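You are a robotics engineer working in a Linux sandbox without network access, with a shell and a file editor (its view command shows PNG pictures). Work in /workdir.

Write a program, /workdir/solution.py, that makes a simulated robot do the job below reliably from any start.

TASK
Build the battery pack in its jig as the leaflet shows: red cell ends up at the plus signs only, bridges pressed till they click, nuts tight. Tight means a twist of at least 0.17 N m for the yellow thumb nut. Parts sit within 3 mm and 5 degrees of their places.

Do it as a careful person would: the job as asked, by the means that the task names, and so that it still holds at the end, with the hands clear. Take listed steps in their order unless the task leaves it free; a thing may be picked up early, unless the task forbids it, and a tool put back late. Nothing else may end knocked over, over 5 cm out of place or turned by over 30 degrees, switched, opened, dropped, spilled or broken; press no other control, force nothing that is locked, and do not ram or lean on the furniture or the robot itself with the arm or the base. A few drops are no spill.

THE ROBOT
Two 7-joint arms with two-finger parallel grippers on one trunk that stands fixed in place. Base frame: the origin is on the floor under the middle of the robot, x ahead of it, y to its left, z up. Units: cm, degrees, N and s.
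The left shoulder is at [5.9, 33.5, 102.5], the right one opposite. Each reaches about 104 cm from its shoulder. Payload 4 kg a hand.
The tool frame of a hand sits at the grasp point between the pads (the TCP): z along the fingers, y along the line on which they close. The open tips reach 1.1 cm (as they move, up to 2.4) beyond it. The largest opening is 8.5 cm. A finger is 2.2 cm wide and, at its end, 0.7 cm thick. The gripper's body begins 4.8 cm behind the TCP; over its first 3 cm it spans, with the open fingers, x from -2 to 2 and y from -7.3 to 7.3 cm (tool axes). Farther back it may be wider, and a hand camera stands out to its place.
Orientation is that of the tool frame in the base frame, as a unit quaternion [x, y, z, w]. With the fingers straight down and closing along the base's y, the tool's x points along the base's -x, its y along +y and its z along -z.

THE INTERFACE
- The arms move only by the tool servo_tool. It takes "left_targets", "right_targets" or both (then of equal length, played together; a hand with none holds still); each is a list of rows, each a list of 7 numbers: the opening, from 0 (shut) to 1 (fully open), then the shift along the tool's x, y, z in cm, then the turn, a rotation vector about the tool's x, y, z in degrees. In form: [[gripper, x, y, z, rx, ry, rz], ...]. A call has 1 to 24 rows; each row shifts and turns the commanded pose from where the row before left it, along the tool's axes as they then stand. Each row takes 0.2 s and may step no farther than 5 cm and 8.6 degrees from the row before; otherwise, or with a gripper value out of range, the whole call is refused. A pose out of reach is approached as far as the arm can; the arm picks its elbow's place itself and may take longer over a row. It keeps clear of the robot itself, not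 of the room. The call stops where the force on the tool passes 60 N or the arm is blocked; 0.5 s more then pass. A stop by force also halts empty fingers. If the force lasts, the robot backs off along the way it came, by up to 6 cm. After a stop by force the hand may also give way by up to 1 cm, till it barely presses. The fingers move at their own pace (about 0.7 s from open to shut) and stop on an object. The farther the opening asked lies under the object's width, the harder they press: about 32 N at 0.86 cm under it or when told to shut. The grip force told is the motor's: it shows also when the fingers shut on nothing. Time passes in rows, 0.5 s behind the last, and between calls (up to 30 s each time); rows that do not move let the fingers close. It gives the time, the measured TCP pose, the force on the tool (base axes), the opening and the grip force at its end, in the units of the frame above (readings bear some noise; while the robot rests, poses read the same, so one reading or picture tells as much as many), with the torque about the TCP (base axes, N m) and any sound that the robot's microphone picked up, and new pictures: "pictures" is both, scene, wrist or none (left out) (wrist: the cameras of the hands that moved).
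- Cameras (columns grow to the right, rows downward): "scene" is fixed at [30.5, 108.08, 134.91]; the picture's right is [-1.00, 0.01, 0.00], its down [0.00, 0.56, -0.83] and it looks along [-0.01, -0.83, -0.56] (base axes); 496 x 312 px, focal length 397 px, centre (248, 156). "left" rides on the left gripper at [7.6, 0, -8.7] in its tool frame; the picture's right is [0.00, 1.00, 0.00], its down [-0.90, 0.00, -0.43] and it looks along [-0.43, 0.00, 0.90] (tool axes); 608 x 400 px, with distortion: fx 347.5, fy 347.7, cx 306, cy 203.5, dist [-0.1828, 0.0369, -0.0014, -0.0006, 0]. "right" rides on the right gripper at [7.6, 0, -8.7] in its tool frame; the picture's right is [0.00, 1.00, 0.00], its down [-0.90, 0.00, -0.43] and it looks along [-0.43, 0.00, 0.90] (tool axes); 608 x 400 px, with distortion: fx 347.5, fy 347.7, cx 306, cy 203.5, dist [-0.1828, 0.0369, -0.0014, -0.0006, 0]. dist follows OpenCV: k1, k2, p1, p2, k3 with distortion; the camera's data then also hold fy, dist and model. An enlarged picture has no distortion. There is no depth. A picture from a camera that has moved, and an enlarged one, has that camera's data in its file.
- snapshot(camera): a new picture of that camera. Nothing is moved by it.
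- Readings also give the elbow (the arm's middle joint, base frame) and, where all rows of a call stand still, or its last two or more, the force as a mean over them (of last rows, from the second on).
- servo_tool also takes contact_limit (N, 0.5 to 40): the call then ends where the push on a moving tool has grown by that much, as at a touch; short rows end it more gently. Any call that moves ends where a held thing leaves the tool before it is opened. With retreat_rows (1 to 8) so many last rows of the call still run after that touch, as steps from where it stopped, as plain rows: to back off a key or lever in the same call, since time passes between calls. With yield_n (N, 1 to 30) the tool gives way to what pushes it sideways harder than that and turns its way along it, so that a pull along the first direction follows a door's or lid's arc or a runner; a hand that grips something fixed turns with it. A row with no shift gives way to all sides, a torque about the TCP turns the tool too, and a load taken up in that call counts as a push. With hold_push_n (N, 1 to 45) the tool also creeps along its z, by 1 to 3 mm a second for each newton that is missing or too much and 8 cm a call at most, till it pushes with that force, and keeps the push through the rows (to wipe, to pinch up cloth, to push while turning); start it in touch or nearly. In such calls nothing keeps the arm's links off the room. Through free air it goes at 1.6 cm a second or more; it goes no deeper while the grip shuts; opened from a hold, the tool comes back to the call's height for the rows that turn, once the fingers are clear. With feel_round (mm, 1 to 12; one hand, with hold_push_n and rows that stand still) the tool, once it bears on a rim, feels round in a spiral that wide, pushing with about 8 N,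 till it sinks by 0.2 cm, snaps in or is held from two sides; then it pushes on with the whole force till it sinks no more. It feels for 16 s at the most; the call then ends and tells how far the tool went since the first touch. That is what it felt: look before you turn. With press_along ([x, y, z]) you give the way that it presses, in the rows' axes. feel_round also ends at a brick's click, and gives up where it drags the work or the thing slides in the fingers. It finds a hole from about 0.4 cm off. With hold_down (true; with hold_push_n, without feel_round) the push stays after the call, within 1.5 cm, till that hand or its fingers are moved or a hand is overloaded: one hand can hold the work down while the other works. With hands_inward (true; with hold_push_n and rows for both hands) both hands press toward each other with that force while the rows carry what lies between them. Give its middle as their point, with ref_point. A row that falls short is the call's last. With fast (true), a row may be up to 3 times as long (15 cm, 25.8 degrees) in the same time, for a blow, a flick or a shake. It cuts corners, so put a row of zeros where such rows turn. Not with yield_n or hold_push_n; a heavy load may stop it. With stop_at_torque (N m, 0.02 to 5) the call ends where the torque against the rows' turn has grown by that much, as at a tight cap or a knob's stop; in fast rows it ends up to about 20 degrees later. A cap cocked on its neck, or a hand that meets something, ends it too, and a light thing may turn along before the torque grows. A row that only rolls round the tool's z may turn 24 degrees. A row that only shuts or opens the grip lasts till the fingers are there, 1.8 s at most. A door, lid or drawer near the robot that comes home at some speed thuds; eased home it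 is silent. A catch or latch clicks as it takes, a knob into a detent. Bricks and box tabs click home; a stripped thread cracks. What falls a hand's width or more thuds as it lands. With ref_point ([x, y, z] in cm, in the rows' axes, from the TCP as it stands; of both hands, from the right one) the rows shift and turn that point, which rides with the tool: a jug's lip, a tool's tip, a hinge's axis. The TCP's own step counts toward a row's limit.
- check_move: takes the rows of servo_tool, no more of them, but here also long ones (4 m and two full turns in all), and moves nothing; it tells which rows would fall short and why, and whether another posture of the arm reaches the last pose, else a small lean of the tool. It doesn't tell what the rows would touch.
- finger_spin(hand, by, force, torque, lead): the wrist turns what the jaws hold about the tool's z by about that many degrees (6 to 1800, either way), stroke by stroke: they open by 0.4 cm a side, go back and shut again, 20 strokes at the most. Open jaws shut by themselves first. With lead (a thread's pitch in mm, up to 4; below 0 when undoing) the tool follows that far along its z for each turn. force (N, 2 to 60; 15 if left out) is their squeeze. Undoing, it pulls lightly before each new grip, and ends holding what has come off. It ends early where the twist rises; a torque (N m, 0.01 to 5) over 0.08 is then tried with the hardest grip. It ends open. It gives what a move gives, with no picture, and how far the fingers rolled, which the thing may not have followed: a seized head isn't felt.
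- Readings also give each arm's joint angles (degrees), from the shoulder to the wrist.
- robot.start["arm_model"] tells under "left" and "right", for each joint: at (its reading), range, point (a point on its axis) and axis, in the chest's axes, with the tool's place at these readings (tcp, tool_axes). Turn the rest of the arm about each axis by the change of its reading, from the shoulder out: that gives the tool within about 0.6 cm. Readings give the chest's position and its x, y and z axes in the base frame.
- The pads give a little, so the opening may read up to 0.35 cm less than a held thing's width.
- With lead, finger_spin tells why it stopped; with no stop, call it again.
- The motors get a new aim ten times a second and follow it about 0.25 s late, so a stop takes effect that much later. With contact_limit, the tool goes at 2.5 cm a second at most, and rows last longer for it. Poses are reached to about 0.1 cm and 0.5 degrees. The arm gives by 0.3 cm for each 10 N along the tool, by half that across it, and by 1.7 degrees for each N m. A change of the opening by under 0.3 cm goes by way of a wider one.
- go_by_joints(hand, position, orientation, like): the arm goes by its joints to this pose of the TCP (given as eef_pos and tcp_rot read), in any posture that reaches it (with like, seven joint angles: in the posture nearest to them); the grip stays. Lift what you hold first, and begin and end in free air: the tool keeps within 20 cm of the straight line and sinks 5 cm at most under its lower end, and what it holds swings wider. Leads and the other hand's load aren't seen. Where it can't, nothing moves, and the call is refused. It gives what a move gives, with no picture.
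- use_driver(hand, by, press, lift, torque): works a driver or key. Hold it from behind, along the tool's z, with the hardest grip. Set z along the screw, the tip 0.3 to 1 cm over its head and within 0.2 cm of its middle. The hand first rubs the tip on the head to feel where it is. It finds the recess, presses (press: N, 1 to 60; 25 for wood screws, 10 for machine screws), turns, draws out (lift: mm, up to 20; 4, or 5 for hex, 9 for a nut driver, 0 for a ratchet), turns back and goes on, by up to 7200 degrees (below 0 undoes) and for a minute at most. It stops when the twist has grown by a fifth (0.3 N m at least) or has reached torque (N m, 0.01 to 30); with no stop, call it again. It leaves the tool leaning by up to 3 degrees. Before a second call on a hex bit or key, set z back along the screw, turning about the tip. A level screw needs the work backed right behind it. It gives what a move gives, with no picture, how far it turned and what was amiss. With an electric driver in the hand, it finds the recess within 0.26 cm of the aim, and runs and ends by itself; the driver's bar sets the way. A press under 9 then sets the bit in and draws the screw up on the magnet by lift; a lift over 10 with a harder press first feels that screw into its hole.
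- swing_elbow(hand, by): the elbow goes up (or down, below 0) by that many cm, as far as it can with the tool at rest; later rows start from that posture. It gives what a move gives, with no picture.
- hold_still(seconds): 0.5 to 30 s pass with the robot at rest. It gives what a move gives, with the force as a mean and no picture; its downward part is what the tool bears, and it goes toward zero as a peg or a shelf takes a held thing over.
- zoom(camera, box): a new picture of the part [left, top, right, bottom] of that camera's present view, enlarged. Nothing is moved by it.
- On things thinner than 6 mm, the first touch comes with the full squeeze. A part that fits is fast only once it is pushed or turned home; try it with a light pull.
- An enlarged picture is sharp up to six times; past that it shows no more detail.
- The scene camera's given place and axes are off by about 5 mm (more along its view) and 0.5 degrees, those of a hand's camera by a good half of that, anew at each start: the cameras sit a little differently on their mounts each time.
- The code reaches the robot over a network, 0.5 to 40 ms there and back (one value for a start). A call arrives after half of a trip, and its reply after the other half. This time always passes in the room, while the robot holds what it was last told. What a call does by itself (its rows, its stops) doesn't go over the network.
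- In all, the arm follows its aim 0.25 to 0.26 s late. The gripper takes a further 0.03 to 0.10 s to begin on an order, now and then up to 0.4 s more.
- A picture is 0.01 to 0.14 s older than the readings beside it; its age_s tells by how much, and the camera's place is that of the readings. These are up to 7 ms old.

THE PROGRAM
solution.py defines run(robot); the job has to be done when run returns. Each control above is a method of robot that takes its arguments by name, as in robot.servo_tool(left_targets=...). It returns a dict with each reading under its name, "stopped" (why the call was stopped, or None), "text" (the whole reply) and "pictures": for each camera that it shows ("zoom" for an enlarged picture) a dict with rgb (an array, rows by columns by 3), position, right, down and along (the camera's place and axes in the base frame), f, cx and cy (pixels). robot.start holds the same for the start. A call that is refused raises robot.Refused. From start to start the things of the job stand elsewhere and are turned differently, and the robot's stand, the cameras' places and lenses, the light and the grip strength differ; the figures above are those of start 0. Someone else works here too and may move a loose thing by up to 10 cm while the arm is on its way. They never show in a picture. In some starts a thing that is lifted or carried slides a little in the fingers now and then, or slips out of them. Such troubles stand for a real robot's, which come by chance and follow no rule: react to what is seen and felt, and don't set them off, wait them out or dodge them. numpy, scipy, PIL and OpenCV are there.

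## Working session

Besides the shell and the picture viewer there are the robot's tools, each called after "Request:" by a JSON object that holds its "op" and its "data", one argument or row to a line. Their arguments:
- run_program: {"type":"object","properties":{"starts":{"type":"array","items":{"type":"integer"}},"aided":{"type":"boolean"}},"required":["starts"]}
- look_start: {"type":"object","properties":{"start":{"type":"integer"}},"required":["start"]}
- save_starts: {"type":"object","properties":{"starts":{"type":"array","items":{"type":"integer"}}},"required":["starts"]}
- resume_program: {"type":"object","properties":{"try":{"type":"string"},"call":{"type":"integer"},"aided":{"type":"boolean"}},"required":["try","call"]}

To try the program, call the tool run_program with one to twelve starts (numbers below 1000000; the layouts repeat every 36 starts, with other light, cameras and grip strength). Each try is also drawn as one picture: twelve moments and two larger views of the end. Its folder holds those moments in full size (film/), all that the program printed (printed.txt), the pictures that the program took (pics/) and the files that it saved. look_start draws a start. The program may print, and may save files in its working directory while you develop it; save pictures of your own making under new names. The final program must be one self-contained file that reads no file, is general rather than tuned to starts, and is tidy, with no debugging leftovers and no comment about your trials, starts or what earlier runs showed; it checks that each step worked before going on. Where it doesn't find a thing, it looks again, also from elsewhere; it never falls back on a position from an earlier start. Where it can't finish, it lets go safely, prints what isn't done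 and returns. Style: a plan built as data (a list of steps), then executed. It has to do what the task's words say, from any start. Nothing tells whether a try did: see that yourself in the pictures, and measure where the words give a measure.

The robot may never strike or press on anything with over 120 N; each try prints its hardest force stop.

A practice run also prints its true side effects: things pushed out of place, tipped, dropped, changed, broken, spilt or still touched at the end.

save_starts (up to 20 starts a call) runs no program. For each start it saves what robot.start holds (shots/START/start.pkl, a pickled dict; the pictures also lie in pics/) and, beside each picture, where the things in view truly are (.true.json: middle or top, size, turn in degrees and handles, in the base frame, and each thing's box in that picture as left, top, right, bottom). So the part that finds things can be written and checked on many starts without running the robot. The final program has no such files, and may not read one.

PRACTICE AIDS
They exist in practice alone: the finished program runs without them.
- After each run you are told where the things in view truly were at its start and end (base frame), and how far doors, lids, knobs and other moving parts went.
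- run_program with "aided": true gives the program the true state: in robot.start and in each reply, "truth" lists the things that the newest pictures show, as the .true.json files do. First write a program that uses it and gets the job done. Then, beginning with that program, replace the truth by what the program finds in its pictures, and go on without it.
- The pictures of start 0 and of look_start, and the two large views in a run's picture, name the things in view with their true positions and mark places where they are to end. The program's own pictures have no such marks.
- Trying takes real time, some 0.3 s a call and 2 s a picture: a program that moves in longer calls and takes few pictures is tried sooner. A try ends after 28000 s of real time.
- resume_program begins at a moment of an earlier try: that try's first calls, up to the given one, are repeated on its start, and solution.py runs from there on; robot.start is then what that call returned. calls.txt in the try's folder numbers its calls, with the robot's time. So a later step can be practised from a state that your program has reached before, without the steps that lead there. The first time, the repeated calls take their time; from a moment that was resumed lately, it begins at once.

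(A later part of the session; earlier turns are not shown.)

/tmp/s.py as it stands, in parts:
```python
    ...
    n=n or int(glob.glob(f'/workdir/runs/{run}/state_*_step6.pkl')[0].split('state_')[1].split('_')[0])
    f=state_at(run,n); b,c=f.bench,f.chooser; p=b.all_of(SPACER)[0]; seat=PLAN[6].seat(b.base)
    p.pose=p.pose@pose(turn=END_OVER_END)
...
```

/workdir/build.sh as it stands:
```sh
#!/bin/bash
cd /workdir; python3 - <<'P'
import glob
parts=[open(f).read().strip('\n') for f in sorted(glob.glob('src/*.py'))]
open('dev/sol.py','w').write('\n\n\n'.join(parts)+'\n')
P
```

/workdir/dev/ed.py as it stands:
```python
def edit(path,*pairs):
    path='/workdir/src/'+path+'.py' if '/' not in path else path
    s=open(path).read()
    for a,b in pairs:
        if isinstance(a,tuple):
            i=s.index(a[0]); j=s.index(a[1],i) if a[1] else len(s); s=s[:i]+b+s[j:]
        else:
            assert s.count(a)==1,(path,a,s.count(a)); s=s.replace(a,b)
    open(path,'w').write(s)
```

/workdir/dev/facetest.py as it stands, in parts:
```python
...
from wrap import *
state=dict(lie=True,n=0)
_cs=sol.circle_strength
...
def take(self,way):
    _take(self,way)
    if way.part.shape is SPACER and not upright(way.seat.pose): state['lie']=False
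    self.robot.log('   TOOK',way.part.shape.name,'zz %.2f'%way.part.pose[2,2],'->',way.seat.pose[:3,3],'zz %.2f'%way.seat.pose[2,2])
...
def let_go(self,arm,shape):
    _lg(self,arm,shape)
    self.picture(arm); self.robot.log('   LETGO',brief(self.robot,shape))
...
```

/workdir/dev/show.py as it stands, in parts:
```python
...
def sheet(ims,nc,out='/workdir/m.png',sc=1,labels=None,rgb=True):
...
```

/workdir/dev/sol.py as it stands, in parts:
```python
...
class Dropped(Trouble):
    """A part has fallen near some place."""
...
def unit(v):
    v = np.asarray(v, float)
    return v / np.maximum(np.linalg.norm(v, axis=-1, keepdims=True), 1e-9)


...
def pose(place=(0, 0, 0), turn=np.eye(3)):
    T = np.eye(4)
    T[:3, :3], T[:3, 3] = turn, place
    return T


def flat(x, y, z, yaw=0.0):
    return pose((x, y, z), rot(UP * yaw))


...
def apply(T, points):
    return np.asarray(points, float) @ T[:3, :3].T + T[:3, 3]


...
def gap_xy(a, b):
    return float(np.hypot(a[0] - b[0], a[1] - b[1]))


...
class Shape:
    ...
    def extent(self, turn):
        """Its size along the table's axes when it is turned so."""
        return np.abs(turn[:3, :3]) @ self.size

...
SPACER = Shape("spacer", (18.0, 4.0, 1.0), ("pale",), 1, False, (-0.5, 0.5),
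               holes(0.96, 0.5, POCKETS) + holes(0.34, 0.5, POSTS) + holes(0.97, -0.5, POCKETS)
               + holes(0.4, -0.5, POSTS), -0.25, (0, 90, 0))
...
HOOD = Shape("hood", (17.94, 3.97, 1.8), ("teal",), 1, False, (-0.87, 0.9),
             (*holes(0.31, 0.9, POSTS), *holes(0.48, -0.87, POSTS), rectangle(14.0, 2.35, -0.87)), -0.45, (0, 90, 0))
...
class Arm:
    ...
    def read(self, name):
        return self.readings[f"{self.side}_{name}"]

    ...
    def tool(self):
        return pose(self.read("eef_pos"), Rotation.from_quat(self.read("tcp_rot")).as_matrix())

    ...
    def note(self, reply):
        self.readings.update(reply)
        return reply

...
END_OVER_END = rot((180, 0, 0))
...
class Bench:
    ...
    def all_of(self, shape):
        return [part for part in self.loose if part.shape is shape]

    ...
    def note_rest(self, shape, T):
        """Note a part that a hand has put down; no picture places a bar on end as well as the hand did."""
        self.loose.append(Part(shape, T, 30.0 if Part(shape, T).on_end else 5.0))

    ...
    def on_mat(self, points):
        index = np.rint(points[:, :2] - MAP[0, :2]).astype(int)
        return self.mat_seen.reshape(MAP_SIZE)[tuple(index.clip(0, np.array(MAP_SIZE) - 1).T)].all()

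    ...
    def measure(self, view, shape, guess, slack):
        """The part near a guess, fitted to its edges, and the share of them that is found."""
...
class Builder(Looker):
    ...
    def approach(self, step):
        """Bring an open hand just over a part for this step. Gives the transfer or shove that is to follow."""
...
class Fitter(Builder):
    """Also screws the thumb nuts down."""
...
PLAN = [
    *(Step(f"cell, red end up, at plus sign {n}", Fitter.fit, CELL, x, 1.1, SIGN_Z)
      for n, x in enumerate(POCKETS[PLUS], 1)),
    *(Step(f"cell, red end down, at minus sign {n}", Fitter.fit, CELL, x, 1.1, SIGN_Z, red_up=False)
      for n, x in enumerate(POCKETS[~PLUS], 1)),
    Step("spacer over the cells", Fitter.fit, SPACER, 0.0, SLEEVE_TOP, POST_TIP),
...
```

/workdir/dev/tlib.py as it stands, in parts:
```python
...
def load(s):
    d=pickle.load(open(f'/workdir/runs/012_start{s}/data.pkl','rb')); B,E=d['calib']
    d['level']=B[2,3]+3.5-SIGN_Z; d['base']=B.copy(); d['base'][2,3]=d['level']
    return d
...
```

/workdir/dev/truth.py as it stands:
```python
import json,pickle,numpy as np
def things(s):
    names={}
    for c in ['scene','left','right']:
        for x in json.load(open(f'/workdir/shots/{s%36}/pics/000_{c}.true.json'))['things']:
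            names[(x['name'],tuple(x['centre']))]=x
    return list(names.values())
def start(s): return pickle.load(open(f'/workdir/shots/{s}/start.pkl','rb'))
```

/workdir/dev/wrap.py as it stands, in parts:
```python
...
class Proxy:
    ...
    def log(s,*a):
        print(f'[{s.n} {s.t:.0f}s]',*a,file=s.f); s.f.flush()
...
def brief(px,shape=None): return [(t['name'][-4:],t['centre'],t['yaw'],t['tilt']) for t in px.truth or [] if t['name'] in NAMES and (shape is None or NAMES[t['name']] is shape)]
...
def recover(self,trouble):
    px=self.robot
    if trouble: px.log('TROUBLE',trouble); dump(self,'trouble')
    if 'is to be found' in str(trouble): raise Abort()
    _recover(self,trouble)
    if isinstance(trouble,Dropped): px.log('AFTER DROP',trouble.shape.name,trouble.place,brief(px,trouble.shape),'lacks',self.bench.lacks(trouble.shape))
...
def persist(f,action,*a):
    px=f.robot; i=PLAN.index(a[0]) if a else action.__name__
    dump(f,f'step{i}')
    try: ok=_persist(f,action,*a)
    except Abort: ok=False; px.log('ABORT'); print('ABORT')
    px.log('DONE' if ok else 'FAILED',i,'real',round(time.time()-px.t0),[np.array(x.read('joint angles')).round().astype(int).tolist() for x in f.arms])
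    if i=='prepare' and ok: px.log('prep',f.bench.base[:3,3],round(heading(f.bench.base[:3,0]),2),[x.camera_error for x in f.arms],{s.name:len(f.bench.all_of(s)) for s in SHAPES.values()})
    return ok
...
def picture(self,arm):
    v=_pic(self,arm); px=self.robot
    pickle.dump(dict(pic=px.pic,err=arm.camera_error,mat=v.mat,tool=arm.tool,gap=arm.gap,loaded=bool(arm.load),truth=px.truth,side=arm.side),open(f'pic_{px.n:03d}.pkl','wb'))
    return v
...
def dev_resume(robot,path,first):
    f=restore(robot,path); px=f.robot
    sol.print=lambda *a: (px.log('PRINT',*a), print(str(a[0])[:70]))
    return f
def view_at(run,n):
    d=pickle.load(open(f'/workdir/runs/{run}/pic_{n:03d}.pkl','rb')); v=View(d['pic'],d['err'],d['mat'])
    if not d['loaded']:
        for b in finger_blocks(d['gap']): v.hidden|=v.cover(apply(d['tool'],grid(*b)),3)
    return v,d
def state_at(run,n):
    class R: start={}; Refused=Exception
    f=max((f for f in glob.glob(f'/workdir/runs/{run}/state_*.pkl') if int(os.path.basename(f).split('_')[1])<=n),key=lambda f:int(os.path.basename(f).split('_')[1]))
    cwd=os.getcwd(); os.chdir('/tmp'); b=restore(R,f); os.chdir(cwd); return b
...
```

View /workdir/m.png

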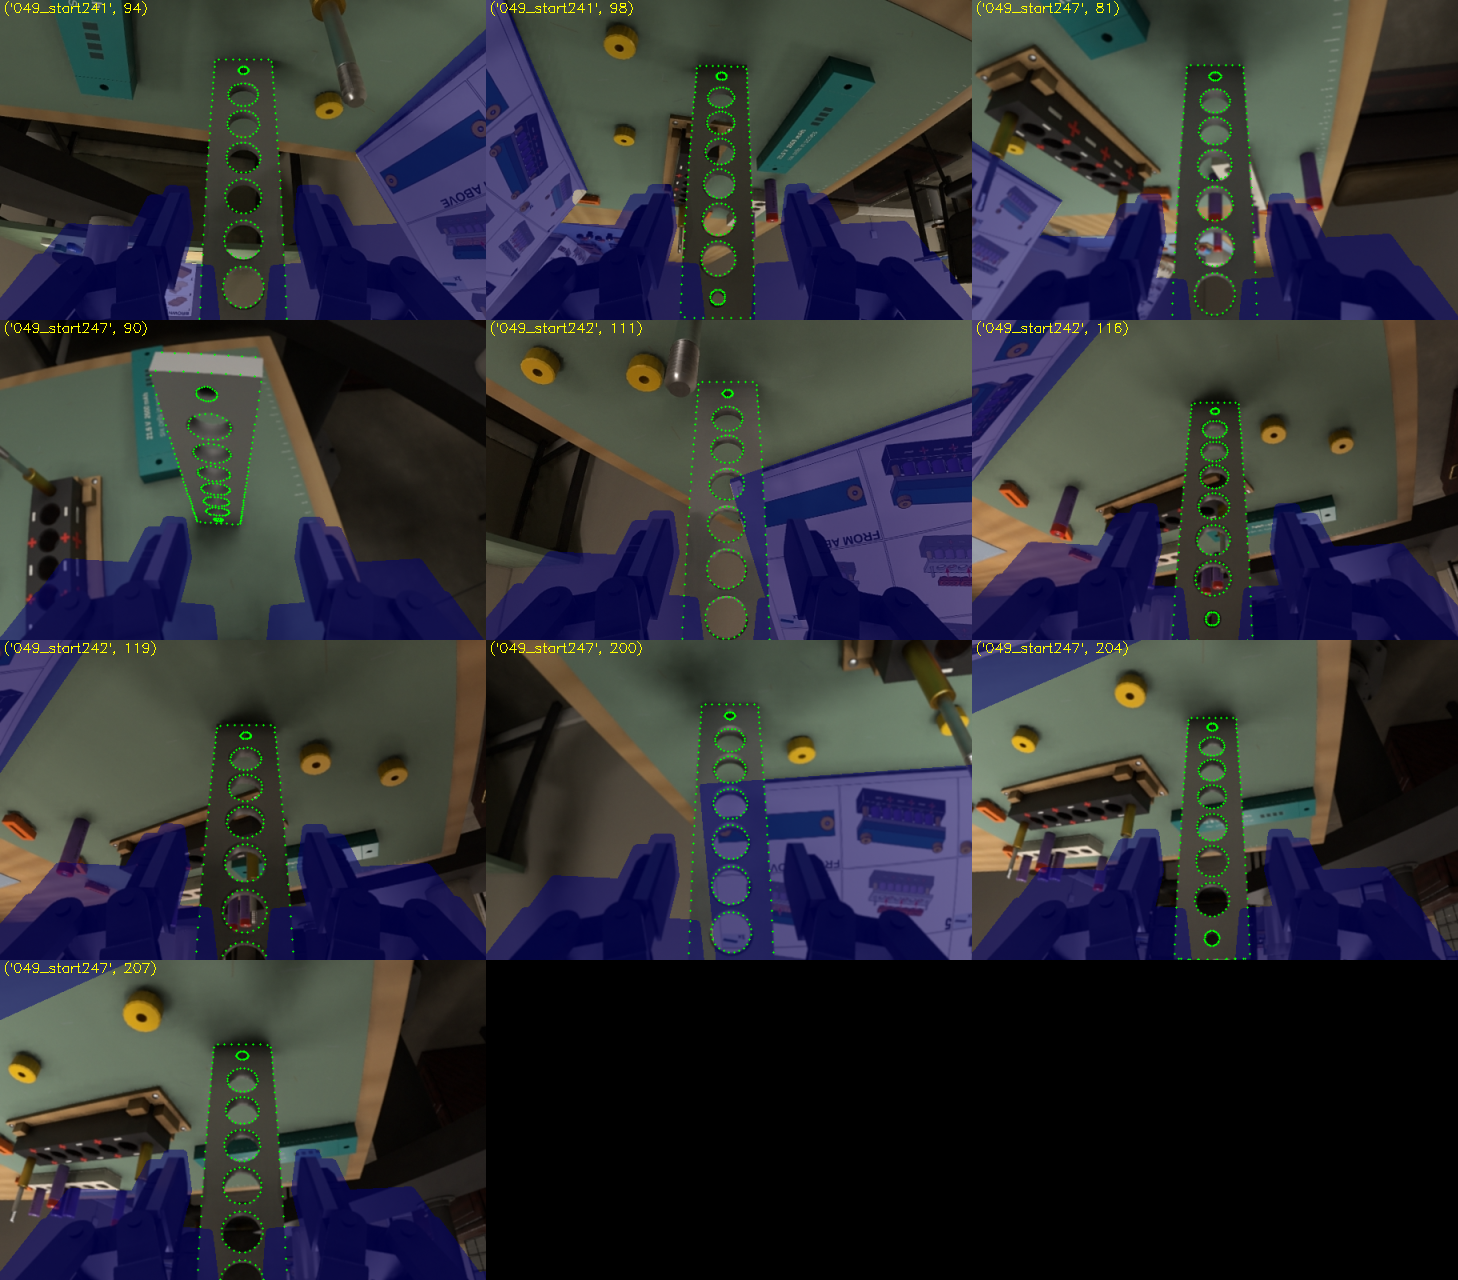

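```bash
cd /workdir && sed -i 's/b,c=f.bench,f.chooser; p=b.all_of(SPACER)\[0\]/b,c=f.bench,f.chooser; b.loose+=[] if b.all_of(SPACER) else [Part(SPACER,pose(),10)]; p=b.all_of(SPACER)[0]/' /tmp/s.py && python /tmp/s.py
```

```text
044_start237 rests 5
onward 0
049_start244 rests 2
onward 0
```

View /workdir/m.png

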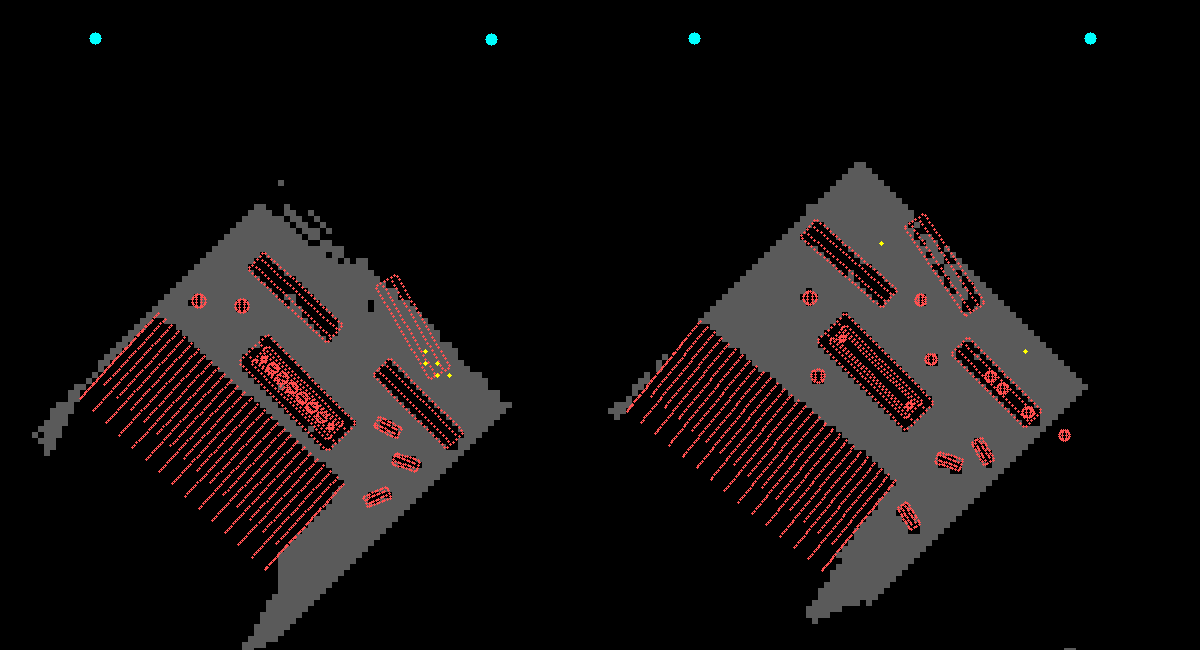

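```bash
cd /workdir && python - <<'E'
import sys; sys.path.insert(0,'dev')
from ed import edit
edit('60_choose',("""                    if bench.on_mat(apply(T, 1.2 * shape.surface)) and""","""                    if bench.on_mat(apply(T, outline)) and"""),
("""        height = bench.level + shape.extent(turn)[2] / 2
""","""        height, outline = bench.level + shape.extent(turn)[2] / 2, shape.surface + 0.4 * unit(shape.surface)
"""))
E
./build.sh; ls runs/044_start231/state* | head -12; grep -n "TROUBLE\|AFTER" runs/044_start231/log.txt | head -3; cat > solution.py <<'E'
import sys; sys.path.insert(0,'/workdir/dev')
from wrap import *
def run(robot):
    f=dev_resume(robot,'/workdir/runs/044_start231/state_204_trouble.pkl',0); px=f.robot; px.limit=204+330
    for a in f.arms: a.note(robot.start)
    f.recover(Dropped(SPACER,f.arms[0].tool[:3,3]))
    for i in (6,7,8,9,10):
        ok=sol.persist(f,PLAN[i].action,PLAN[i]); print(i,ok)
        if not ok: break
    f.picture(f.arms[0]); print(brief(px,SPACER),brief(px,HOOD))
E
```

```text
runs/044_start231/state_0_stepprepare.pkl
runs/044_start231/state_104_step3.pkl
runs/044_start231/state_124_step4.pkl
runs/044_start231/state_144_step5.pkl
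runs/044_start231/state_165_step6.pkl
runs/044_start231/state_204_trouble.pkl
runs/044_start231/state_281_step7.pkl
runs/044_start231/state_326_trouble.pkl
runs/044_start231/state_379_trouble.pkl
runs/044_start231/state_41_step0.pkl
runs/044_start231/state_432_trouble.pkl
runs/044_start231/state_485_trouble.pkl
191:[204 304s] TROUBLE the spacer slipped out of the fingers
205:[222 329s] AFTER DROP spacer [ 50.49 -13.52  89.54] [] lacks 0
309:[326 507s] TROUBLE the bridge won't go home
```

Request:
{"op": "resume_program", "data": {
  "try": "044_start231",
  "call": 204,
  "aided": true
}}

```text
start 231: the program ran to its end; ended at 531 s after 164 calls; force stops 0; side effects: none; picture: runs/050_start231/film.png
truly, at the start (base frame, cm): purple cell middle [35.3, 15.4, 77.2], turned -36.0 degrees; purple cell middle [37.5, 9.0, 77.8], turned -90.0 degrees; purple cell middle [42.9, -0.9, 77.4], turned 40.0 degrees; purple cell middle [37.5, 3.4, 77.8], turned -90.0 degrees; purple cell middle [43.6, -9.8, 77.4], turned 32.0 degrees; purple cell middle [37.5, 0.6, 77.8], turned -90.0 degrees; cell spacer middle [29.0, 0.4, 74.7], turned 100.0 degrees; pack hood middle [36.7, -24.6, 75.1], turned 70.0 degrees; link bridge middle [57.8, 3.5, 74.9], turned -91.0 degrees; link bridge middle [51.8, 10.3, 74.9], turned 158.0 degrees; link bridge middle [58.8, 16.7, 74.7], turned -18.0 degrees; yellow thumb nut middle [51.6, -27.6, 74.9], turned -21.0 degrees; yellow thumb nut middle [57.3, -17.7, 74.9], turned -145.0 degrees; pack base middle [50.5, -13.5, 79.9], turned -90.0 degrees; amplifier board middle [59.9, 40.5, 77.3], turned -90.0 degrees; dome tweeter middle [68.5, 41.5, 75.3], turned -90.0 degrees
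truly, at the end (base frame, cm): purple cell middle [50.5, -19.3, 78.5], turned -120.0 degrees; cell spacer middle [50.5, -13.5, 81.7], turned 90.0 degrees; pack hood middle [50.5, -13.6, 83.1], turned 90.0 degrees; yellow thumb nut middle [51.6, -27.6, 74.9], turned -21.0 degrees; yellow thumb nut middle [57.3, -17.7, 74.9], turned -145.0 degrees; pack base middle [50.5, -13.5, 79.9], turned -90.0 degrees; leaflet middle [72.9, -16.7, 87.5], turned -83.0 degrees
6 True
7 True
8 True
9 True
10 True
[('acer', [50.5, -13.5, 81.7], 90.0, 0)] [('hood', [50.5, -13.6, 83.1], 90.0, 0)]
```

```bash
cd /workdir; python - <<'E'
s=open('dev/facetest.py').read()
s=s.replace("state=dict(lie=True,n=0)","state=dict(lie=False,n=0)")
s=s[:s.index("def run(robot):")]+'''def flip(f,step):
    fake=replace(step,red_up=False)
    for _ in range(6):
        if f.bench.all_of(step.shape) and f.bench.all_of(step.shape)[0].pose[2,2]<-0.9: break
        f.way=way=f.approach(fake); f.take(way); goal=f.put(way,way.seat); f.let_go(way.arm,way.part.shape); f.bench.note_rest(way.part.shape,goal)
    p=f.bench.all_of(step.shape)[0]
    f.robot.log('   FLIPPED',step.shape.name,p.pose[2,2])
    if p.pose[2,2]<-0.9: p.pose=p.pose@pose(turn=END_OVER_END)
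def run(robot):
    sol.print=lambda *a: (px.log('PRINT',*a), print(str(a[0])[:70]))
    px=Proxy(robot); px.limit=750; f=Fitter(px)
    sol.persist(f,Fitter.prepare)
    for i in range(11):
        if i in (6,10): print('flip',i,sol.persist(f,flip,PLAN[i]),px.n)
        if not sol.persist(f,PLAN[i].action,PLAN[i]): print('FAILED',i); break
    print(brief(px,SPACER),brief(px,HOOD))
'''
open('dev/facetest.py','w').write(s)
E
cat > solution.py <<'E'
import sys; sys.path.insert(0,'/workdir/dev')
from facetest import run
E
```

```text
(no output)
```

Request:
{"op": "run_program", "data": {
  "starts": [241,243,244,245,247,248,250,251],
  "aided": true
}}

```text
start 241: the program ran to its end; ended at 1366 s after 751 calls; force stops 0; side effects: pack hood is still touched; picture: runs/051_start241/film.png
truly, at the start (base frame, cm): purple cell middle [64.4, 30.9, 77.4], turned 51.0 degrees; purple cell middle [75.3, 29.3, 77.8], turned -135.0 degrees; purple cell middle [61.8, 15.4, 77.4], turned -63.0 degrees; purple cell middle [71.4, 25.4, 77.8], turned -135.0 degrees; purple cell middle [59.1, 23.0, 77.4], turned -69.0 degrees; purple cell middle [69.4, 23.4, 77.8], turned -135.0 degrees; cell spacer middle [46.5, 10.3, 74.7], turned -160.0 degrees; pack hood middle [52.7, 2.6, 75.1], turned -134.0 degrees; link bridge middle [78.7, 22.4, 74.9], turned 46.0 degrees; link bridge middle [93.7, 24.6, 74.7], turned 56.0 degrees; link bridge middle [94.1, 5.5, 74.9], turned -44.0 degrees; yellow thumb nut middle [60.3, -14.7, 74.9], turned 47.0 degrees; yellow thumb nut middle [70.0, -5.8, 74.9], turned 29.0 degrees; pack base middle [68.6, 4.2, 79.9], turned -135.0 degrees
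truly, at the end (base frame, cm): cell spacer middle [68.7, 4.3, 81.7], turned -135.0 degrees; pack hood middle [68.7, 4.3, 84.2], turned -135.0 degrees; yellow thumb nut middle [60.3, -14.7, 74.9], turned 47.0 degrees; yellow thumb nut middle [70.0, -5.8, 74.9], turned 29.0 degrees; pack base middle [68.6, 4.3, 79.9], turned -135.0 degrees; leaflet middle [82.6, -18.1, 87.5], turned -137.0 degrees
flip 6 True 226
flip 10 True 461
Trouble: the hood won't go home.
Trouble: the hood won't go home.
Trouble: the hood won't go home.
Trouble: the hood won't go home.
Trouble: the hood won't go home.
Trouble: the hood won't go home.
ABORT
FAILED 10
[('acer', [68.6, 4.3, 81.7], -135.0, 0)] [('hood', [68.7, 4.8, 86.3], -134.0, 180)]

start 243: the program ran to its end; ended at 826 s after 529 calls; force stops 0; side effects: none; picture: runs/051_start243/film.png
truly, at the start (base frame, cm): purple cell middle [42.0, 26.5, 77.2], turned 78.0 degrees; purple cell middle [37.5, 19.0, 77.8], turned -90.0 degrees; purple cell middle [53.9, 12.2, 77.4], turned 42.0 degrees; purple cell middle [37.5, 13.4, 77.8], turned -90.0 degrees; purple cell middle [28.4, 0.1, 77.4], turned 91.0 degrees; purple cell middle [37.5, 10.6, 77.8], turned -90.0 degrees; cell spacer middle [30.1, -17.6, 74.7], turned 114.0 degrees; pack hood middle [39.8, -12.6, 75.1], turned -92.0 degrees; link bridge middle [49.4, 13.2, 74.9], turned -84.0 degrees; link bridge middle [58.7, 6.8, 74.9], turned -19.0 degrees; link bridge middle [53.9, 23.4, 74.9], turned -87.0 degrees; yellow thumb nut middle [59.4, -14.2, 74.9], turned 70.0 degrees; yellow thumb nut middle [61.7, -24.7, 74.9], turned 74.0 degrees; pack base middle [50.5, -3.5, 79.9], turned -90.0 degrees; leaflet middle [80.0, -4.5,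 87.5], turned -86.0 degrees
truly, at the end (base frame, cm): cell spacer middle [50.5, -3.5, 81.7], turned 90.0 degrees; pack hood middle [50.5, -3.4, 83.1], turned -90.0 degrees; yellow thumb nut middle [59.4, -14.2, 74.9], turned 70.0 degrees; yellow thumb nut middle [69.6, -29.1, 74.9], turned 68.0 degrees; pack base middle [50.5, -3.5, 79.9], turned -90.0 degrees; leaflet middle [80.0, -4.5, 87.5], turned -86.0 degrees
flip 6 True 243
Trouble: the right hand fell short: out of reach.
flip 10 True 434
[('acer', [50.5, -3.5, 81.7], 90.0, 0)] [('hood', [50.5, -3.4, 83.1], -90.0, 0)]

start 244: the program ran to its end; ended at 1273 s after 751 calls; force stops 0; side effects: pack hood is still touched; picture: runs/051_start244/film.png
truly, at the start (base frame, cm): purple cell middle [72.1, 28.6, 77.2], turned 40.0 degrees; purple cell middle [68.2, 22.3, 77.8], turned -135.0 degrees; purple cell middle [49.6, 4.6, 77.4], turned -48.0 degrees; purple cell middle [64.3, 18.3, 77.8], turned -135.0 degrees; purple cell middle [59.4, 6.4, 77.4], turned 170.0 degrees; purple cell middle [62.3, 16.3, 77.8], turned -135.0 degrees; cell spacer middle [43.8, 8.5, 74.7], turned -146.0 degrees; pack hood middle [43.4, -7.3, 75.1], turned -131.0 degrees; link bridge middle [74.7, 14.8, 74.9], turned -150.0 degrees; link bridge middle [76.4, 9.4, 74.9], turned -110.0 degrees; link bridge middle [85.5, 2.7, 74.9], turned -148.0 degrees; yellow thumb nut middle [62.2, -12.4, 74.9], turned 113.0 degrees; yellow thumb nut middle [49.2, -13.9, 74.9], turned -54.0 degrees; leaflet middle [73.7, -21.9, 87.5], turned -129.0 degrees; pack base middle [61.5, -2.8, 79.9], turned -135.0 degrees
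truly, at the end (base frame, cm): purple cell middle [57.5, -6.9, 78.5], turned -165.0 degrees; cell spacer middle [61.6, -2.8, 81.7], turned -135.0 degrees; pack hood middle [61.6, -2.6, 88.9], turned -135.0 degrees; link bridge middle [64.8, 0.4, 82.6], turned -135.0 degrees; link bridge middle [61.6, -2.8, 82.6], turned -135.0 degrees; link bridge middle [58.3, -6.1, 82.6], turned -135.0 degrees; yellow thumb nut middle [62.2, -12.4, 74.9], turned 113.0 degrees; yellow thumb nut middle [49.2, -13.9, 74.9], turned -54.0 degrees; pack base middle [61.5, -2.8, 79.9], turned -135.0 degrees; leaflet middle [73.7, -21.9, 87.5], turned -129.0 degrees
Trouble: no hand can get at the spacer.
flip 6 True 290
Trouble: the left hand fell short: out of reach.
Trouble: the left hand fell short: out of reach.
flip 10 True 546
Trouble: the hood won't go home.
Trouble: the hood won't go home.
Trouble: the hood won't go home.
Trouble: the hood won't go home.
Trouble: the hood won't go home.
ABORT
FAILED 10
[('acer', [61.6, -2.8, 81.7], -135.0, 0)] [('hood', [61.5, -2.6, 86.5], -137.0, 180)]

start 245: the program ran to its end; ended at 915 s after 563 calls; force stops 0; side effects: none; picture: runs/051_start245/film.png
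truly, at the start (base frame, cm): purple cell middle [72.2, 20.9, 77.2], turned -152.0 degrees; purple cell middle [68.2, 15.2, 77.8], turned -135.0 degrees; purple cell middle [66.7, 2.3, 77.4], turned -140.0 degrees; purple cell middle [64.3, 11.2, 77.8], turned -135.0 degrees; purple cell middle [61.8, -1.7, 77.4], turned -44.0 degrees; purple cell middle [62.3, 9.3, 77.8], turned -135.0 degrees; cell spacer middle [34.3, -9.4, 74.7], turned -132.0 degrees; pack hood middle [43.8, -10.9, 75.1], turned -145.0 degrees; link bridge middle [74.3, 13.0, 74.9], turned -32.0 degrees; link bridge middle [81.3, 9.2, 74.9], turned 62.0 degrees; link bridge middle [89.0, 4.6, 74.7], turned 69.0 degrees; yellow thumb nut middle [43.7, -21.4, 74.9], turned -73.0 degrees; yellow thumb nut middle [70.0, -14.2, 74.9], turned -87.0 degrees; pack base middle [61.5, -9.9, 79.9], turned -135.0 degrees; leaflet middle [77.0, -31.6, 87.5], turned -140.0 degrees
truly, at the end (base frame, cm): purple cell middle [65.6, -5.8, 78.5], turned 76.0 degrees; cell spacer middle [61.5, -9.9, 81.7], turned 45.0 degrees; pack hood middle [61.5, -9.9, 83.1], turned -135.0 degrees; yellow thumb nut middle [43.7, -21.4, 74.9], turned -73.0 degrees; yellow thumb nut middle [70.0, -14.2, 74.9], turned -87.0 degrees; pack base middle [61.5, -9.9, 79.9], turned -135.0 degrees; leaflet middle [77.0, -31.6, 87.5], turned -140.0 degrees
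Trouble: the right hand fell short: out of reach.
Trouble: the right hand fell short: out of reach.
Trouble: the right hand fell short: out of reach.
Trouble: the right hand fell short: out of reach.
Trouble: the right hand fell short: out of reach.
Trouble: the right hand fell short: out of reach.
Trouble: the right hand fell short: out of reach.
Trouble: the right hand fell short: out of reach.
Trouble: the right hand fell short: out of reach.
Trouble: the right hand fell short: out of reach.
flip 6 False 287
Trouble: the left hand fell short: out of reach.
flip 10 True 491
Trouble: the left hand fell short: out of reach.
[('acer', [61.5, -9.9, 81.7], 45.0, 0)] [('hood', [61.5, -9.9, 83.1], -135.0, 0)]

start 247: the program ran to its end; ended at 1300 s after 751 calls; force stops 0; side effects: pack hood is still touched; picture: runs/051_start247/film.png
truly, at the start (base frame, cm): purple cell middle [88.7, 29.5, 77.2], turned -25.0 degrees; purple cell middle [71.8, 25.8, 77.8], turned -135.0 degrees; purple cell middle [68.2, 17.2, 77.4], turned 102.0 degrees; purple cell middle [67.8, 21.8, 77.8], turned -135.0 degrees; purple cell middle [58.1, 23.6, 77.4], turned 130.0 degrees; purple cell middle [65.8, 19.9, 77.8], turned -135.0 degrees; cell spacer middle [47.2, 9.3, 74.7], turned 67.0 degrees; pack hood middle [45.8, -5.4, 75.1], turned -133.0 degrees; link bridge middle [81.9, 14.3, 74.9], turned 46.0 degrees; link bridge middle [76.0, 31.3, 74.7], turned -77.0 degrees; link bridge middle [76.7, 12.1, 74.9], turned -55.0 degrees; yellow thumb nut middle [71.0, -6.6, 74.9], turned 88.0 degrees; yellow thumb nut middle [63.2, -16.4, 74.9], turned -53.0 degrees; pack base middle [65.1, 0.7, 79.9], turned -135.0 degrees; leaflet middle [81.2,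 -21.4, 87.5], turned -142.0 degrees
truly, at the end (base frame, cm): cell spacer middle [65.1, 0.7, 81.7], turned -135.0 degrees; pack hood middle [46.0, 2.0, 77.6], turned 45.0 degrees; link bridge middle [61.8, -2.5, 82.6], turned 45.0 degrees; link bridge middle [68.4, 3.9, 82.6], turned -135.0 degrees; link bridge middle [65.1, 0.7, 82.6], turned 45.0 degrees; yellow thumb nut middle [71.0, -6.6, 74.9], turned 88.0 degrees; yellow thumb nut middle [63.2, -16.4, 74.9], turned -53.0 degrees; pack base middle [65.1, 0.7, 79.9], turned -135.0 degrees; leaflet middle [81.2, -21.4, 87.5], turned -142.0 degrees
flip 6 True 251
flip 10 True 457
Trouble: the hood won't go home.
Trouble: the hood won't go home.
Trouble: the hood won't go home.
Trouble: the hood won't go home.
Trouble: the hood won't go home.
Trouble: the hood won't go home.
Trouble: the hood won't go home.
ABORT
FAILED 10
[('acer', [65.0, 0.7, 81.7], -135.0, 0)] [('hood', [65.1, 0.7, 87.1], 46.0, 180)]

start 248: the program ran to its end; ended at 1422 s after 751 calls; force stops 0; side effects: pack hood is still touched; picture: runs/051_start248/film.png
truly, at the start (base frame, cm): purple cell middle [65.1, 30.5, 77.4], turned 108.0 degrees; purple cell middle [71.8, 25.8, 77.8], turned -135.0 degrees; purple cell middle [67.4, 13.0, 77.4], turned 70.0 degrees; purple cell middle [67.8, 21.8, 77.8], turned -135.0 degrees; purple cell middle [58.6, 15.1, 77.4], turned -33.0 degrees; purple cell middle [65.8, 19.9, 77.8], turned -135.0 degrees; cell spacer middle [54.4, 20.2, 74.7], turned 50.0 degrees; pack hood middle [54.1, 2.9, 75.1], turned -128.0 degrees; link bridge middle [72.6, 16.8, 74.9], turned -19.0 degrees; link bridge middle [78.4, 10.6, 74.9], turned 4.0 degrees; link bridge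 middle [83.8, 3.2, 74.9], turned -90.0 degrees; yellow thumb nut middle [47.2, -12.8, 74.9], turned -139.0 degrees; yellow thumb nut middle [41.2, -8.9, 74.9], turned -30.0 degrees; pack base middle [65.1, 0.7, 79.9], turned -135.0 degrees
truly, at the end (base frame, cm): cell spacer middle [65.0, 0.8, 81.7], turned 45.0 degrees; pack hood middle [50.1, 10.1, 77.5], turned 60.0 degrees; link bridge middle [68.3, 4.0, 82.6], turned 45.0 degrees; link bridge middle [65.0, 0.8, 82.6], turned 45.0 degrees; link bridge middle [61.8, -2.5, 82.6], turned -135.0 degrees; yellow thumb nut middle [47.2, -12.8, 74.9], turned -139.0 degrees; yellow thumb nut middle [41.2, -8.9, 74.9], turned -30.0 degrees; pack base middle [65.0, 0.7, 79.9], turned -135.0 degrees; leaflet middle [83.3, -21.0, 87.5], turned -131.0 degrees
Trouble: the left hand fell short: out of reach.
Trouble: the left hand fell short: out of reach.
Trouble: the left hand fell short: out of reach.
Trouble: the left hand fell short: out of reach.
Trouble: the left hand fell short: out of reach.
Trouble: the left hand fell short: out of reach.
Trouble: the left hand fell short: out of reach.
Trouble: the left hand fell short: out of reach.
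Trouble: the left hand fell short: out of reach.
Trouble: the left hand fell short: out of reach.
flip 6 False 234
Trouble: the left hand fell short: out of reach.
flip 10 True 415
Trouble: the hood won't go home.
Trouble: the hood won't go home.
Trouble: the hood won't go home.
Trouble: the hood won't go home.
Trouble: the hood won't go home.
Trouble: the hood won't go home.
Trouble: the hood won't go home.
Trouble: the hood won't go home.
ABORT
FAILED 10
[('acer', [65.1, 0.8, 81.7], 45.0, 0)] [('hood', [65.1, 0.8, 86.4], 45.0, 179)]

start 250: the program ran to its end; ended at 806 s after 524 calls; force stops 0; side effects: none; picture: runs/051_start250/film.png
truly, at the start (base frame, cm): purple cell middle [62.7, 16.7, 77.8], turned -135.0 degrees; purple cell middle [64.7, 18.7, 77.8], turned -135.0 degrees; purple cell middle [56.7, 5.5, 77.4], turned 86.0 degrees; purple cell middle [60.7, 14.8, 77.8], turned -135.0 degrees; purple cell middle [47.0, 6.7, 77.4], turned 110.0 degrees; purple cell middle [58.8, 12.8, 77.8], turned -135.0 degrees; cell spacer middle [35.4, -5.0, 74.7], turned -167.0 degrees; pack hood middle [52.8, 19.2, 75.1], turned -150.0 degrees; link bridge middle [65.2, 10.1, 74.9], turned -164.0 degrees; link bridge middle [77.4, 16.8, 74.7], turned 0.0 degrees; link bridge middle [67.5, -9.0, 74.9], turned 176.0 degrees; yellow thumb nut middle [40.6, -16.3, 74.9], turned -48.0 degrees; yellow thumb nut middle [57.7, -24.9, 74.9], turned 5.0 degrees; pack base middle [58.0, -6.4, 79.9], turned -135.0 degrees; leaflet middle [75.6, -28.9, 87.5], turned -131.0 degrees
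truly, at the end (base frame, cm): purple cell middle [55.5, -8.7, 78.5], turned -165.0 degrees; purple cell middle [53.9, -10.4, 78.5], turned -165.0 degrees; purple cell middle [57.1, -7.2, 78.5], turned -149.0 degrees; cell spacer middle [57.9, -6.3, 81.7], turned -135.0 degrees; pack hood middle [58.0, -6.3, 83.1], turned -135.0 degrees; yellow thumb nut middle [40.6, -16.3, 74.9], turned -48.0 degrees; yellow thumb nut middle [57.7, -24.9, 74.9], turned 5.0 degrees; pack base middle [58.0, -6.3, 79.9], turned -135.0 degrees; leaflet middle [75.6, -28.9, 87.5], turned -131.0 degrees
Trouble: the left hand fell short: out of reach.
flip 6 True 226
Trouble: the left hand fell short: out of reach.
Trouble: the spacer slipped out of the fingers.
flip 10 True 456
[('acer', [57.9, -6.3, 81.7], -135.0, 0)] [('hood', [58.0, -6.3, 83.1], -135.0, 0)]

start 251: the program ran to its end; ended at 1003 s after 657 calls; force stops 0; side effects: none; picture: runs/051_start251/film.png
truly, at the start (base frame, cm): purple cell middle [66.1, 11.5, 77.4], turned 41.0 degrees; purple cell middle [68.2, 22.3, 77.8], turned -135.0 degrees; purple cell middle [49.8, 1.2, 77.4], turned 78.0 degrees; purple cell middle [64.3, 18.3, 77.8], turned -135.0 degrees; purple cell middle [55.4, 5.0, 77.4], turned 174.0 degrees; purple cell middle [62.3, 16.3, 77.8], turned -135.0 degrees; cell spacer middle [43.1, 3.2, 74.7], turned 44.0 degrees; pack hood middle [47.5, -21.1, 75.1], turned -54.0 degrees; link bridge middle [76.7, 8.1, 74.9], turned -116.0 degrees; link bridge middle [72.4, 14.6, 74.9], turned 54.0 degrees; link bridge middle [85.0, 10.8, 74.9], turned -106.0 degrees; yellow thumb nut middle [62.9, -14.5, 74.9], turned -42.0 degrees; yellow thumb nut middle [50.5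, -14.2, 74.9], turned 35.0 degrees; pack base middle [61.5, -2.8, 79.9], turned -135.0 degrees
truly, at the end (base frame, cm): purple cell middle [57.4, -6.9, 78.5], turned -166.0 degrees; cell spacer middle [61.4, -2.8, 81.7], turned -135.0 degrees; pack hood middle [61.5, -2.8, 83.1], turned 45.0 degrees; yellow thumb nut middle [62.9, -14.5, 74.9], turned -42.0 degrees; yellow thumb nut middle [50.5, -14.2, 74.9], turned 35.0 degrees; pack base middle [61.5, -2.8, 79.9], turned -135.0 degrees; leaflet middle [84.0, -19.8, 87.5], turned -139.0 degrees
Trouble: the spacer slipped out of the fingers.
flip 6 True 256
Trouble: the spacer did not stay in its place.
Trouble: the left hand fell short: out of reach.
flip 10 True 583
Trouble: the right hand fell short: out of reach.
[('acer', [61.4, -2.8, 81.7], -135.0, 0)] [('hood', [61.5, -2.8, 83.1], 45.0, 0)]
```

```bash
cd /workdir; grep -B4 "TROUBLE the right hand fell" runs/051_start245/log.txt | grep -v PRINT | head -24 | cut -c1-330; echo; grep -B4 "TROUBLE the left hand fell" runs/051_start248/log.txt | grep -v PRINT| head -16 | cut -c1-330
```

```text
[204 308s] approach>travel>travel l servo_ 24  [51.14, 41.25, 102.58] F [0.5, 0.2, 0.7] M [-0.02, 0.01, -0.01] g 5.05 0.1 
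[205 310s] approach>travel>travel l servo_ 9  [34.82, 64.05, 107.76] F [-0.4, -0.3, -0.1] M [-0.05, 0.0, 0.01] g 5.05 0.0 
[206 314s] approach>travel r servo_ 18  [53.3, -16.48, 93.56] F [-0.7, 0.4, 0.0] M [0.0, -0.01, 0.02] g 5.28 0.0 right hand out of reach, approached as far as the arm can: row 14 (row 14: joint 6 at its end (1 is at the shoulder); short by 0.7 cm and 1.0 degrees)
[206 314s] TROUBLE the right hand fell short: out of reach
--
[209 316s] recover>unwind r servo_ 4  [53.2, -16.53, 94.35] F [0.2, -0.8, -0.5] M [-0.02, 0.01, 0.0] g 5.28 0.1 right hand out of reach, approached as far as the arm can: row 1 (row 1: joint 6 at its end (1 is at the shoulder); short by 2.9 cm and 0.0 degrees)
[210 319s] recover>unwind>by_joints r go_by_ 0 {'position': [35.0, -64.0, 108.0], 'orientation': [0.9205048534524404, -0.39073112848927377, 0.0, 0.0], 'like': [-46, 16, 0, 80, 0, 84, 0]} [34.98, -63.97, 107.98] F [0.1, -0.3, -0.6] M [-0.03, -0.02, -0.01] g 5.28 0.0 
[211 326s] approach>travel r servo_ 18  [53.3, -16.75, 93.3] F [-0.2, -0.4, -0.4] M [-0.03, -0.01, 0.01] g 5.28 0.1 right hand out of reach, approached as far as the arm can: row 14 (row 14: joint 6 at its end (1 is at the shoulder); short by 1.0 cm and 1.0 degrees)
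[211 326s] TROUBLE the right hand fell short: out of reach
--
[225 350s]    TOOK spacer zz 0.00 -> [52.    0.   74.73] zz -1.00
[226 352s] put>travel r servo_ 24  [49.86, -15.9, 98.36] F [-0.3, -0.9, -0.3] M [0.03, -0.03, 0.01] g 4.0 24.8 right hand out of reach, approached as far as the arm can: row 6 (row 6: joint 6 at its end (1 is at the shoulder); short by 1.1 cm and 0.0 degrees)
[227 355s] put>travel r servo_ 11  [29.77, -15.21, 98.13] F [-0.4, -0.2, -0.4] M [0.0, 0.05, 0.01] g 4.0 24.5 
[227 355s] TROUBLE the right hand fell short: out of reach
--
[240 375s] recover>set_aside snapshot right pic 54
[240 375s]    LETGO [('acer', [48.1, -16.1, 83.2], 0.0, 90)]
[241 379s] approach>travel r servo_ 17  [51.36, -16.04, 96.35] F [0.5, 0.6, 0.4] M [-0.03, 0.0, -0.04] g 5.37 0.0 right hand out of reach, approached as far as the arm can: row 4 (row 4: joint 6 at its end (1 is at the shoulder); short by 1.7 cm and 0.0 degrees)
[241 379s] TROUBLE the right hand fell short: out of reach
--
[253 400s]    TOOK spacer zz 0.00 -> [52.    0.   74.73] zz -1.00
[254 402s] put>travel r servo_ 24  [49.77, -16.05, 105.83] F [0.4, 0.1, 0.2] M [0.04, 0.03, 0.03] g 3.98 24.7 right hand out of reach, approached as far as the arm can: row 8 (row 8: joint 6 at its end (1 is at the shoulder); short by 1.4 cm and 1.0 degrees)
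[255 405s] put>travel r servo_ 12  [30.43, -13.35, 105.43] F [-0.9, 0.0, -0.1] M [-0.01, 0.01, 0.0] g 3.98 24.6 
[255 405s] TROUBLE the right hand fell short: out of reach

[205 323s] approach>travel>travel>keep_posture>unwind>by_joints r go_by_ 0 {'position': [35.0, -64.0, 108.0], 'orientation': [0.9205048534524404, -0.39073112848927377, 0.0, 0.0], 'like': [-46, 16, 0, 80, 0, 84, 0]} [35.04, -64.02, 108.0] F [-0.4, -0.6, 1.1] M [-0.03, 0.01, 0.0] g 5.13 0.1 
[206 323s] approach>travel>travel r servo_ 1  [34.95, -63.96, 107.99] F [-0.4, -0.3, -0.8] M [0.05, -0.01, 0.01] g 5.13 0.0 
[207 328s] approach>travel l servo_ 19  [56.46, 19.58, 100.06] F [0.1, 0.0, -0.7] M [0.03, -0.02, 0.01] g 5.28 0.0 left hand out of reach, approached as far as the arm can: row 13 (row 13: joint 6 at its end (1 is at the shoulder); short by 2.1 cm and 2.0 degrees)
[207 328s] TROUBLE the left hand fell short: out of reach
[208 329s] recover>unwind l servo_ 2  [56.32, 19.64, 100.54] F [0.5, 0.8, 0.0] M [0.01, 0.0, -0.02] g 5.28 0.1 left hand out of reach, approached as far as the arm can: row 1 (row 1: joint 6 at its end (1 is at the shoulder); short by 3.5 cm and 0.0 degrees)
[209 332s] recover>unwind>by_joints l go_by_ 0 {'position': [35.0, 64.0, 108.0], 'orientation': [0.9205048534524404, 0.39073112848927377, 0.0, 0.0], 'like': [-46, 16, 0, 80, 0, 84, 0]} [34.98, 64.04, 108.04] F [-0.4, 0.0, -0.5] M [0.01, -0.01, 0.0] g 5.28 0.0 
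[210 337s] approach>travel l servo_ 19  [56.39, 19.55, 100.02] F [-0.1, 0.6, -0.2] M [-0.04, 0.01, 0.01] g 5.28 0.1 left hand out of reach, approached as far as the arm can: row 13 (row 13: joint 6 at its end (1 is at the shoulder); short by 2.2 cm and 2.0 degrees)
[210 337s] TROUBLE the left hand fell short: out of reach
[211 338s] recover>unwind l servo_ 3  [56.28, 19.6, 100.4] F [-0.1, 0.2, -0.4] M [0.01, -0.02, -0.02] g 5.28 0.1 left hand out of reach, approached as far as the arm can: row 1 (row 1: joint 6 at its end (1 is at the shoulder); short by 2.2 cm and 0.0 degrees)
[212 341s] recover>unwind>by_joints l go_by_ 0 {'position': [35.0, 64.0, 108.0], 'orientation': [0.9205048534524404, 0.39073112848927377, 0.0, 0.0], 'like': [-46, 16, 0, 80, 0, 84, 0]} [34.98, 63.97, 108.04] F [-0.6, 0.2, 0.0] M [0.01, 0.0, 0.0] g 5.28 0.1 
[213 346s] approach>travel l servo_ 19  [56.56, 19.51, 99.81] F [0.1, 0.0, 0.1] M [-0.01, -0.04, -0.01] g 5.28 0.0 left hand out of reach, approached as far as the arm can: row 13 (row 13: joint 6 at its end (1 is at the shoulder); short by 2.0 cm and 2.0 degrees)
[213 346s] TROUBLE the left hand fell short: out of reach
[214 346s] recover>unwind l servo_ 3  [56.54, 19.54, 100.39] F [-0.2, 0.0, 0.1] M [0.02, -0.02, -0.01] g 5.28 0.2 left hand out of reach, approached as far as the arm can: row 1 (row 1: joint 6 at its end (1 is at the shoulder); short by 2.1 cm and 1.0 degrees)
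[215 350s] recover>unwind>by_joints l go_by_ 0 {'position': [35.0, 64.0, 108.0], 'orientation': [0.9205048534524404, 0.39073112848927377, 0.0, 0.0], 'like': [-46, 16, 0, 80, 0, 84, 0]} [34.98, 63.97, 107.99] F [0.5, -0.5, 0.4] M [0.04, -0.02, -0.01] g 5.28 0.1 
[216 354s] approach>travel l servo_ 19  [56.24, 19.46, 99.95] F [-0.9, 1.2, 0.7] M [0.01, 0.0, 0.0] g 5.28 0.2 left hand out of reach, approached as far as the arm can: row 13 (row 13: joint 6 at its end (1 is at the shoulder); short by 2.0 cm and 2.0 degrees)
[216 354s] TROUBLE the left hand fell short: out of reach
```

```bash
cd /workdir && cat > /tmp/s.py <<'E'
import sys; sys.path.insert(0,'/workdir/dev')
from wrap import *; from show import sheet
ims=[];L=[]
for r in sorted(glob.glob('runs/051_*')):
    r=r[5:]; k={0:0,180:0}
    for f in sorted(glob.glob(f'runs/{r}/pic_*.pkl')):
        n=int(f[-7:-4]); d=pickle.load(open(f,'rb'))
        t=[t for t in d['truth'] or [] if 'hood' in t['name']]
        if d['loaded'] or not t or t[0]['centre'][2]>75.3 or n<45: continue
        t=t[0]; tilt=180 if t['tilt']>170 else 0 if t['tilt']<10 else None
        if tilt is None or gap_xy(d['tool'][:3,3],t['centre'])>7 or d['tool'][2,3]>86 or k[tilt]>2: continue
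        k[tilt]+=1
        v,d=view_at(r,n); b=state_at(r,n).bench
        T=flat(*t['centre'],t['yaw']); e=[b.measure(v,HOOD,X,0.6)[1] for X in (T,T@pose(turn=END_OVER_END))]
        print(r,n,tilt,'up %.2f flipped %.2f'%tuple(e))
        if k[tilt]==2 and (tilt==180 or len(L)%4==0): ims.append(v.rgb); L.append((r[-3:],n,tilt))
sheet(ims,4,labels=L,sc=0.6)
E
python /tmp/s.py
```

```text
051_start241 423 0 up 0.98 flipped 0.53
051_start241 461 180 up 0.88 flipped 0.95
051_start241 465 180 up 0.95 flipped 0.84
051_start241 468 180 up 0.97 flipped 0.76
051_start243 393 0 up 0.99 flipped 0.53
051_start243 396 0 up 0.98 flipped 0.52
051_start243 434 180 up 0.84 flipped 0.97
051_start243 440 180 up 0.85 flipped 0.98
051_start243 443 180 up 0.87 flipped 0.98
051_start243 506 0 up 1.00 flipped 0.44
051_start244 229 0 up 0.87 flipped 0.40
051_start244 232 0 up 0.91 flipped 0.37
051_start244 246 0 up 0.92 flipped 0.36
051_start244 546 180 up 0.90 flipped 0.95
051_start244 549 180 up 0.89 flipped 0.86
051_start244 552 180 up 0.92 flipped 0.81
051_start245 295 0 up 1.00 flipped 0.52
051_start245 447 0 up 0.99 flipped 0.50
051_start245 450 0 up 0.99 flipped 0.54
051_start245 491 180 up 0.89 flipped 0.95
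051_start245 494 180 up 0.79 flipped 0.98
051_start245 500 180 up 0.85 flipped 0.97
051_start247 417 0 up 0.99 flipped 0.49
051_start247 420 0 up 0.99 flipped 0.50
051_start247 457 180 up 0.95 flipped 0.87
051_start247 461 180 up 0.91 flipped 0.86
051_start247 464 180 up 0.97 flipped 0.85
051_start248 375 0 up 0.99 flipped 0.47
051_start248 378 0 up 0.85 flipped 0.43
051_start248 501 180 up 0.98 flipped 0.81
051_start248 504 180 up 0.88 flipped 0.92
051_start248 507 180 up 0.97 flipped 0.82
051_start250 415 0 up 1.00 flipped 0.52
051_start250 418 0 up 0.94 flipped 0.51
051_start250 456 180 up 0.90 flipped 0.94
051_start250 459 180 up 0.85 flipped 0.94
051_start250 465 180 up 0.92 flipped 0.92
051_start250 502 0 up 1.00 flipped 0.45
051_start251 545 0 up 0.89 flipped 0.36
051_start251 634 0 up 1.00 flipped 0.40
051_start251 638 0 up 0.96 flipped 0.43
```

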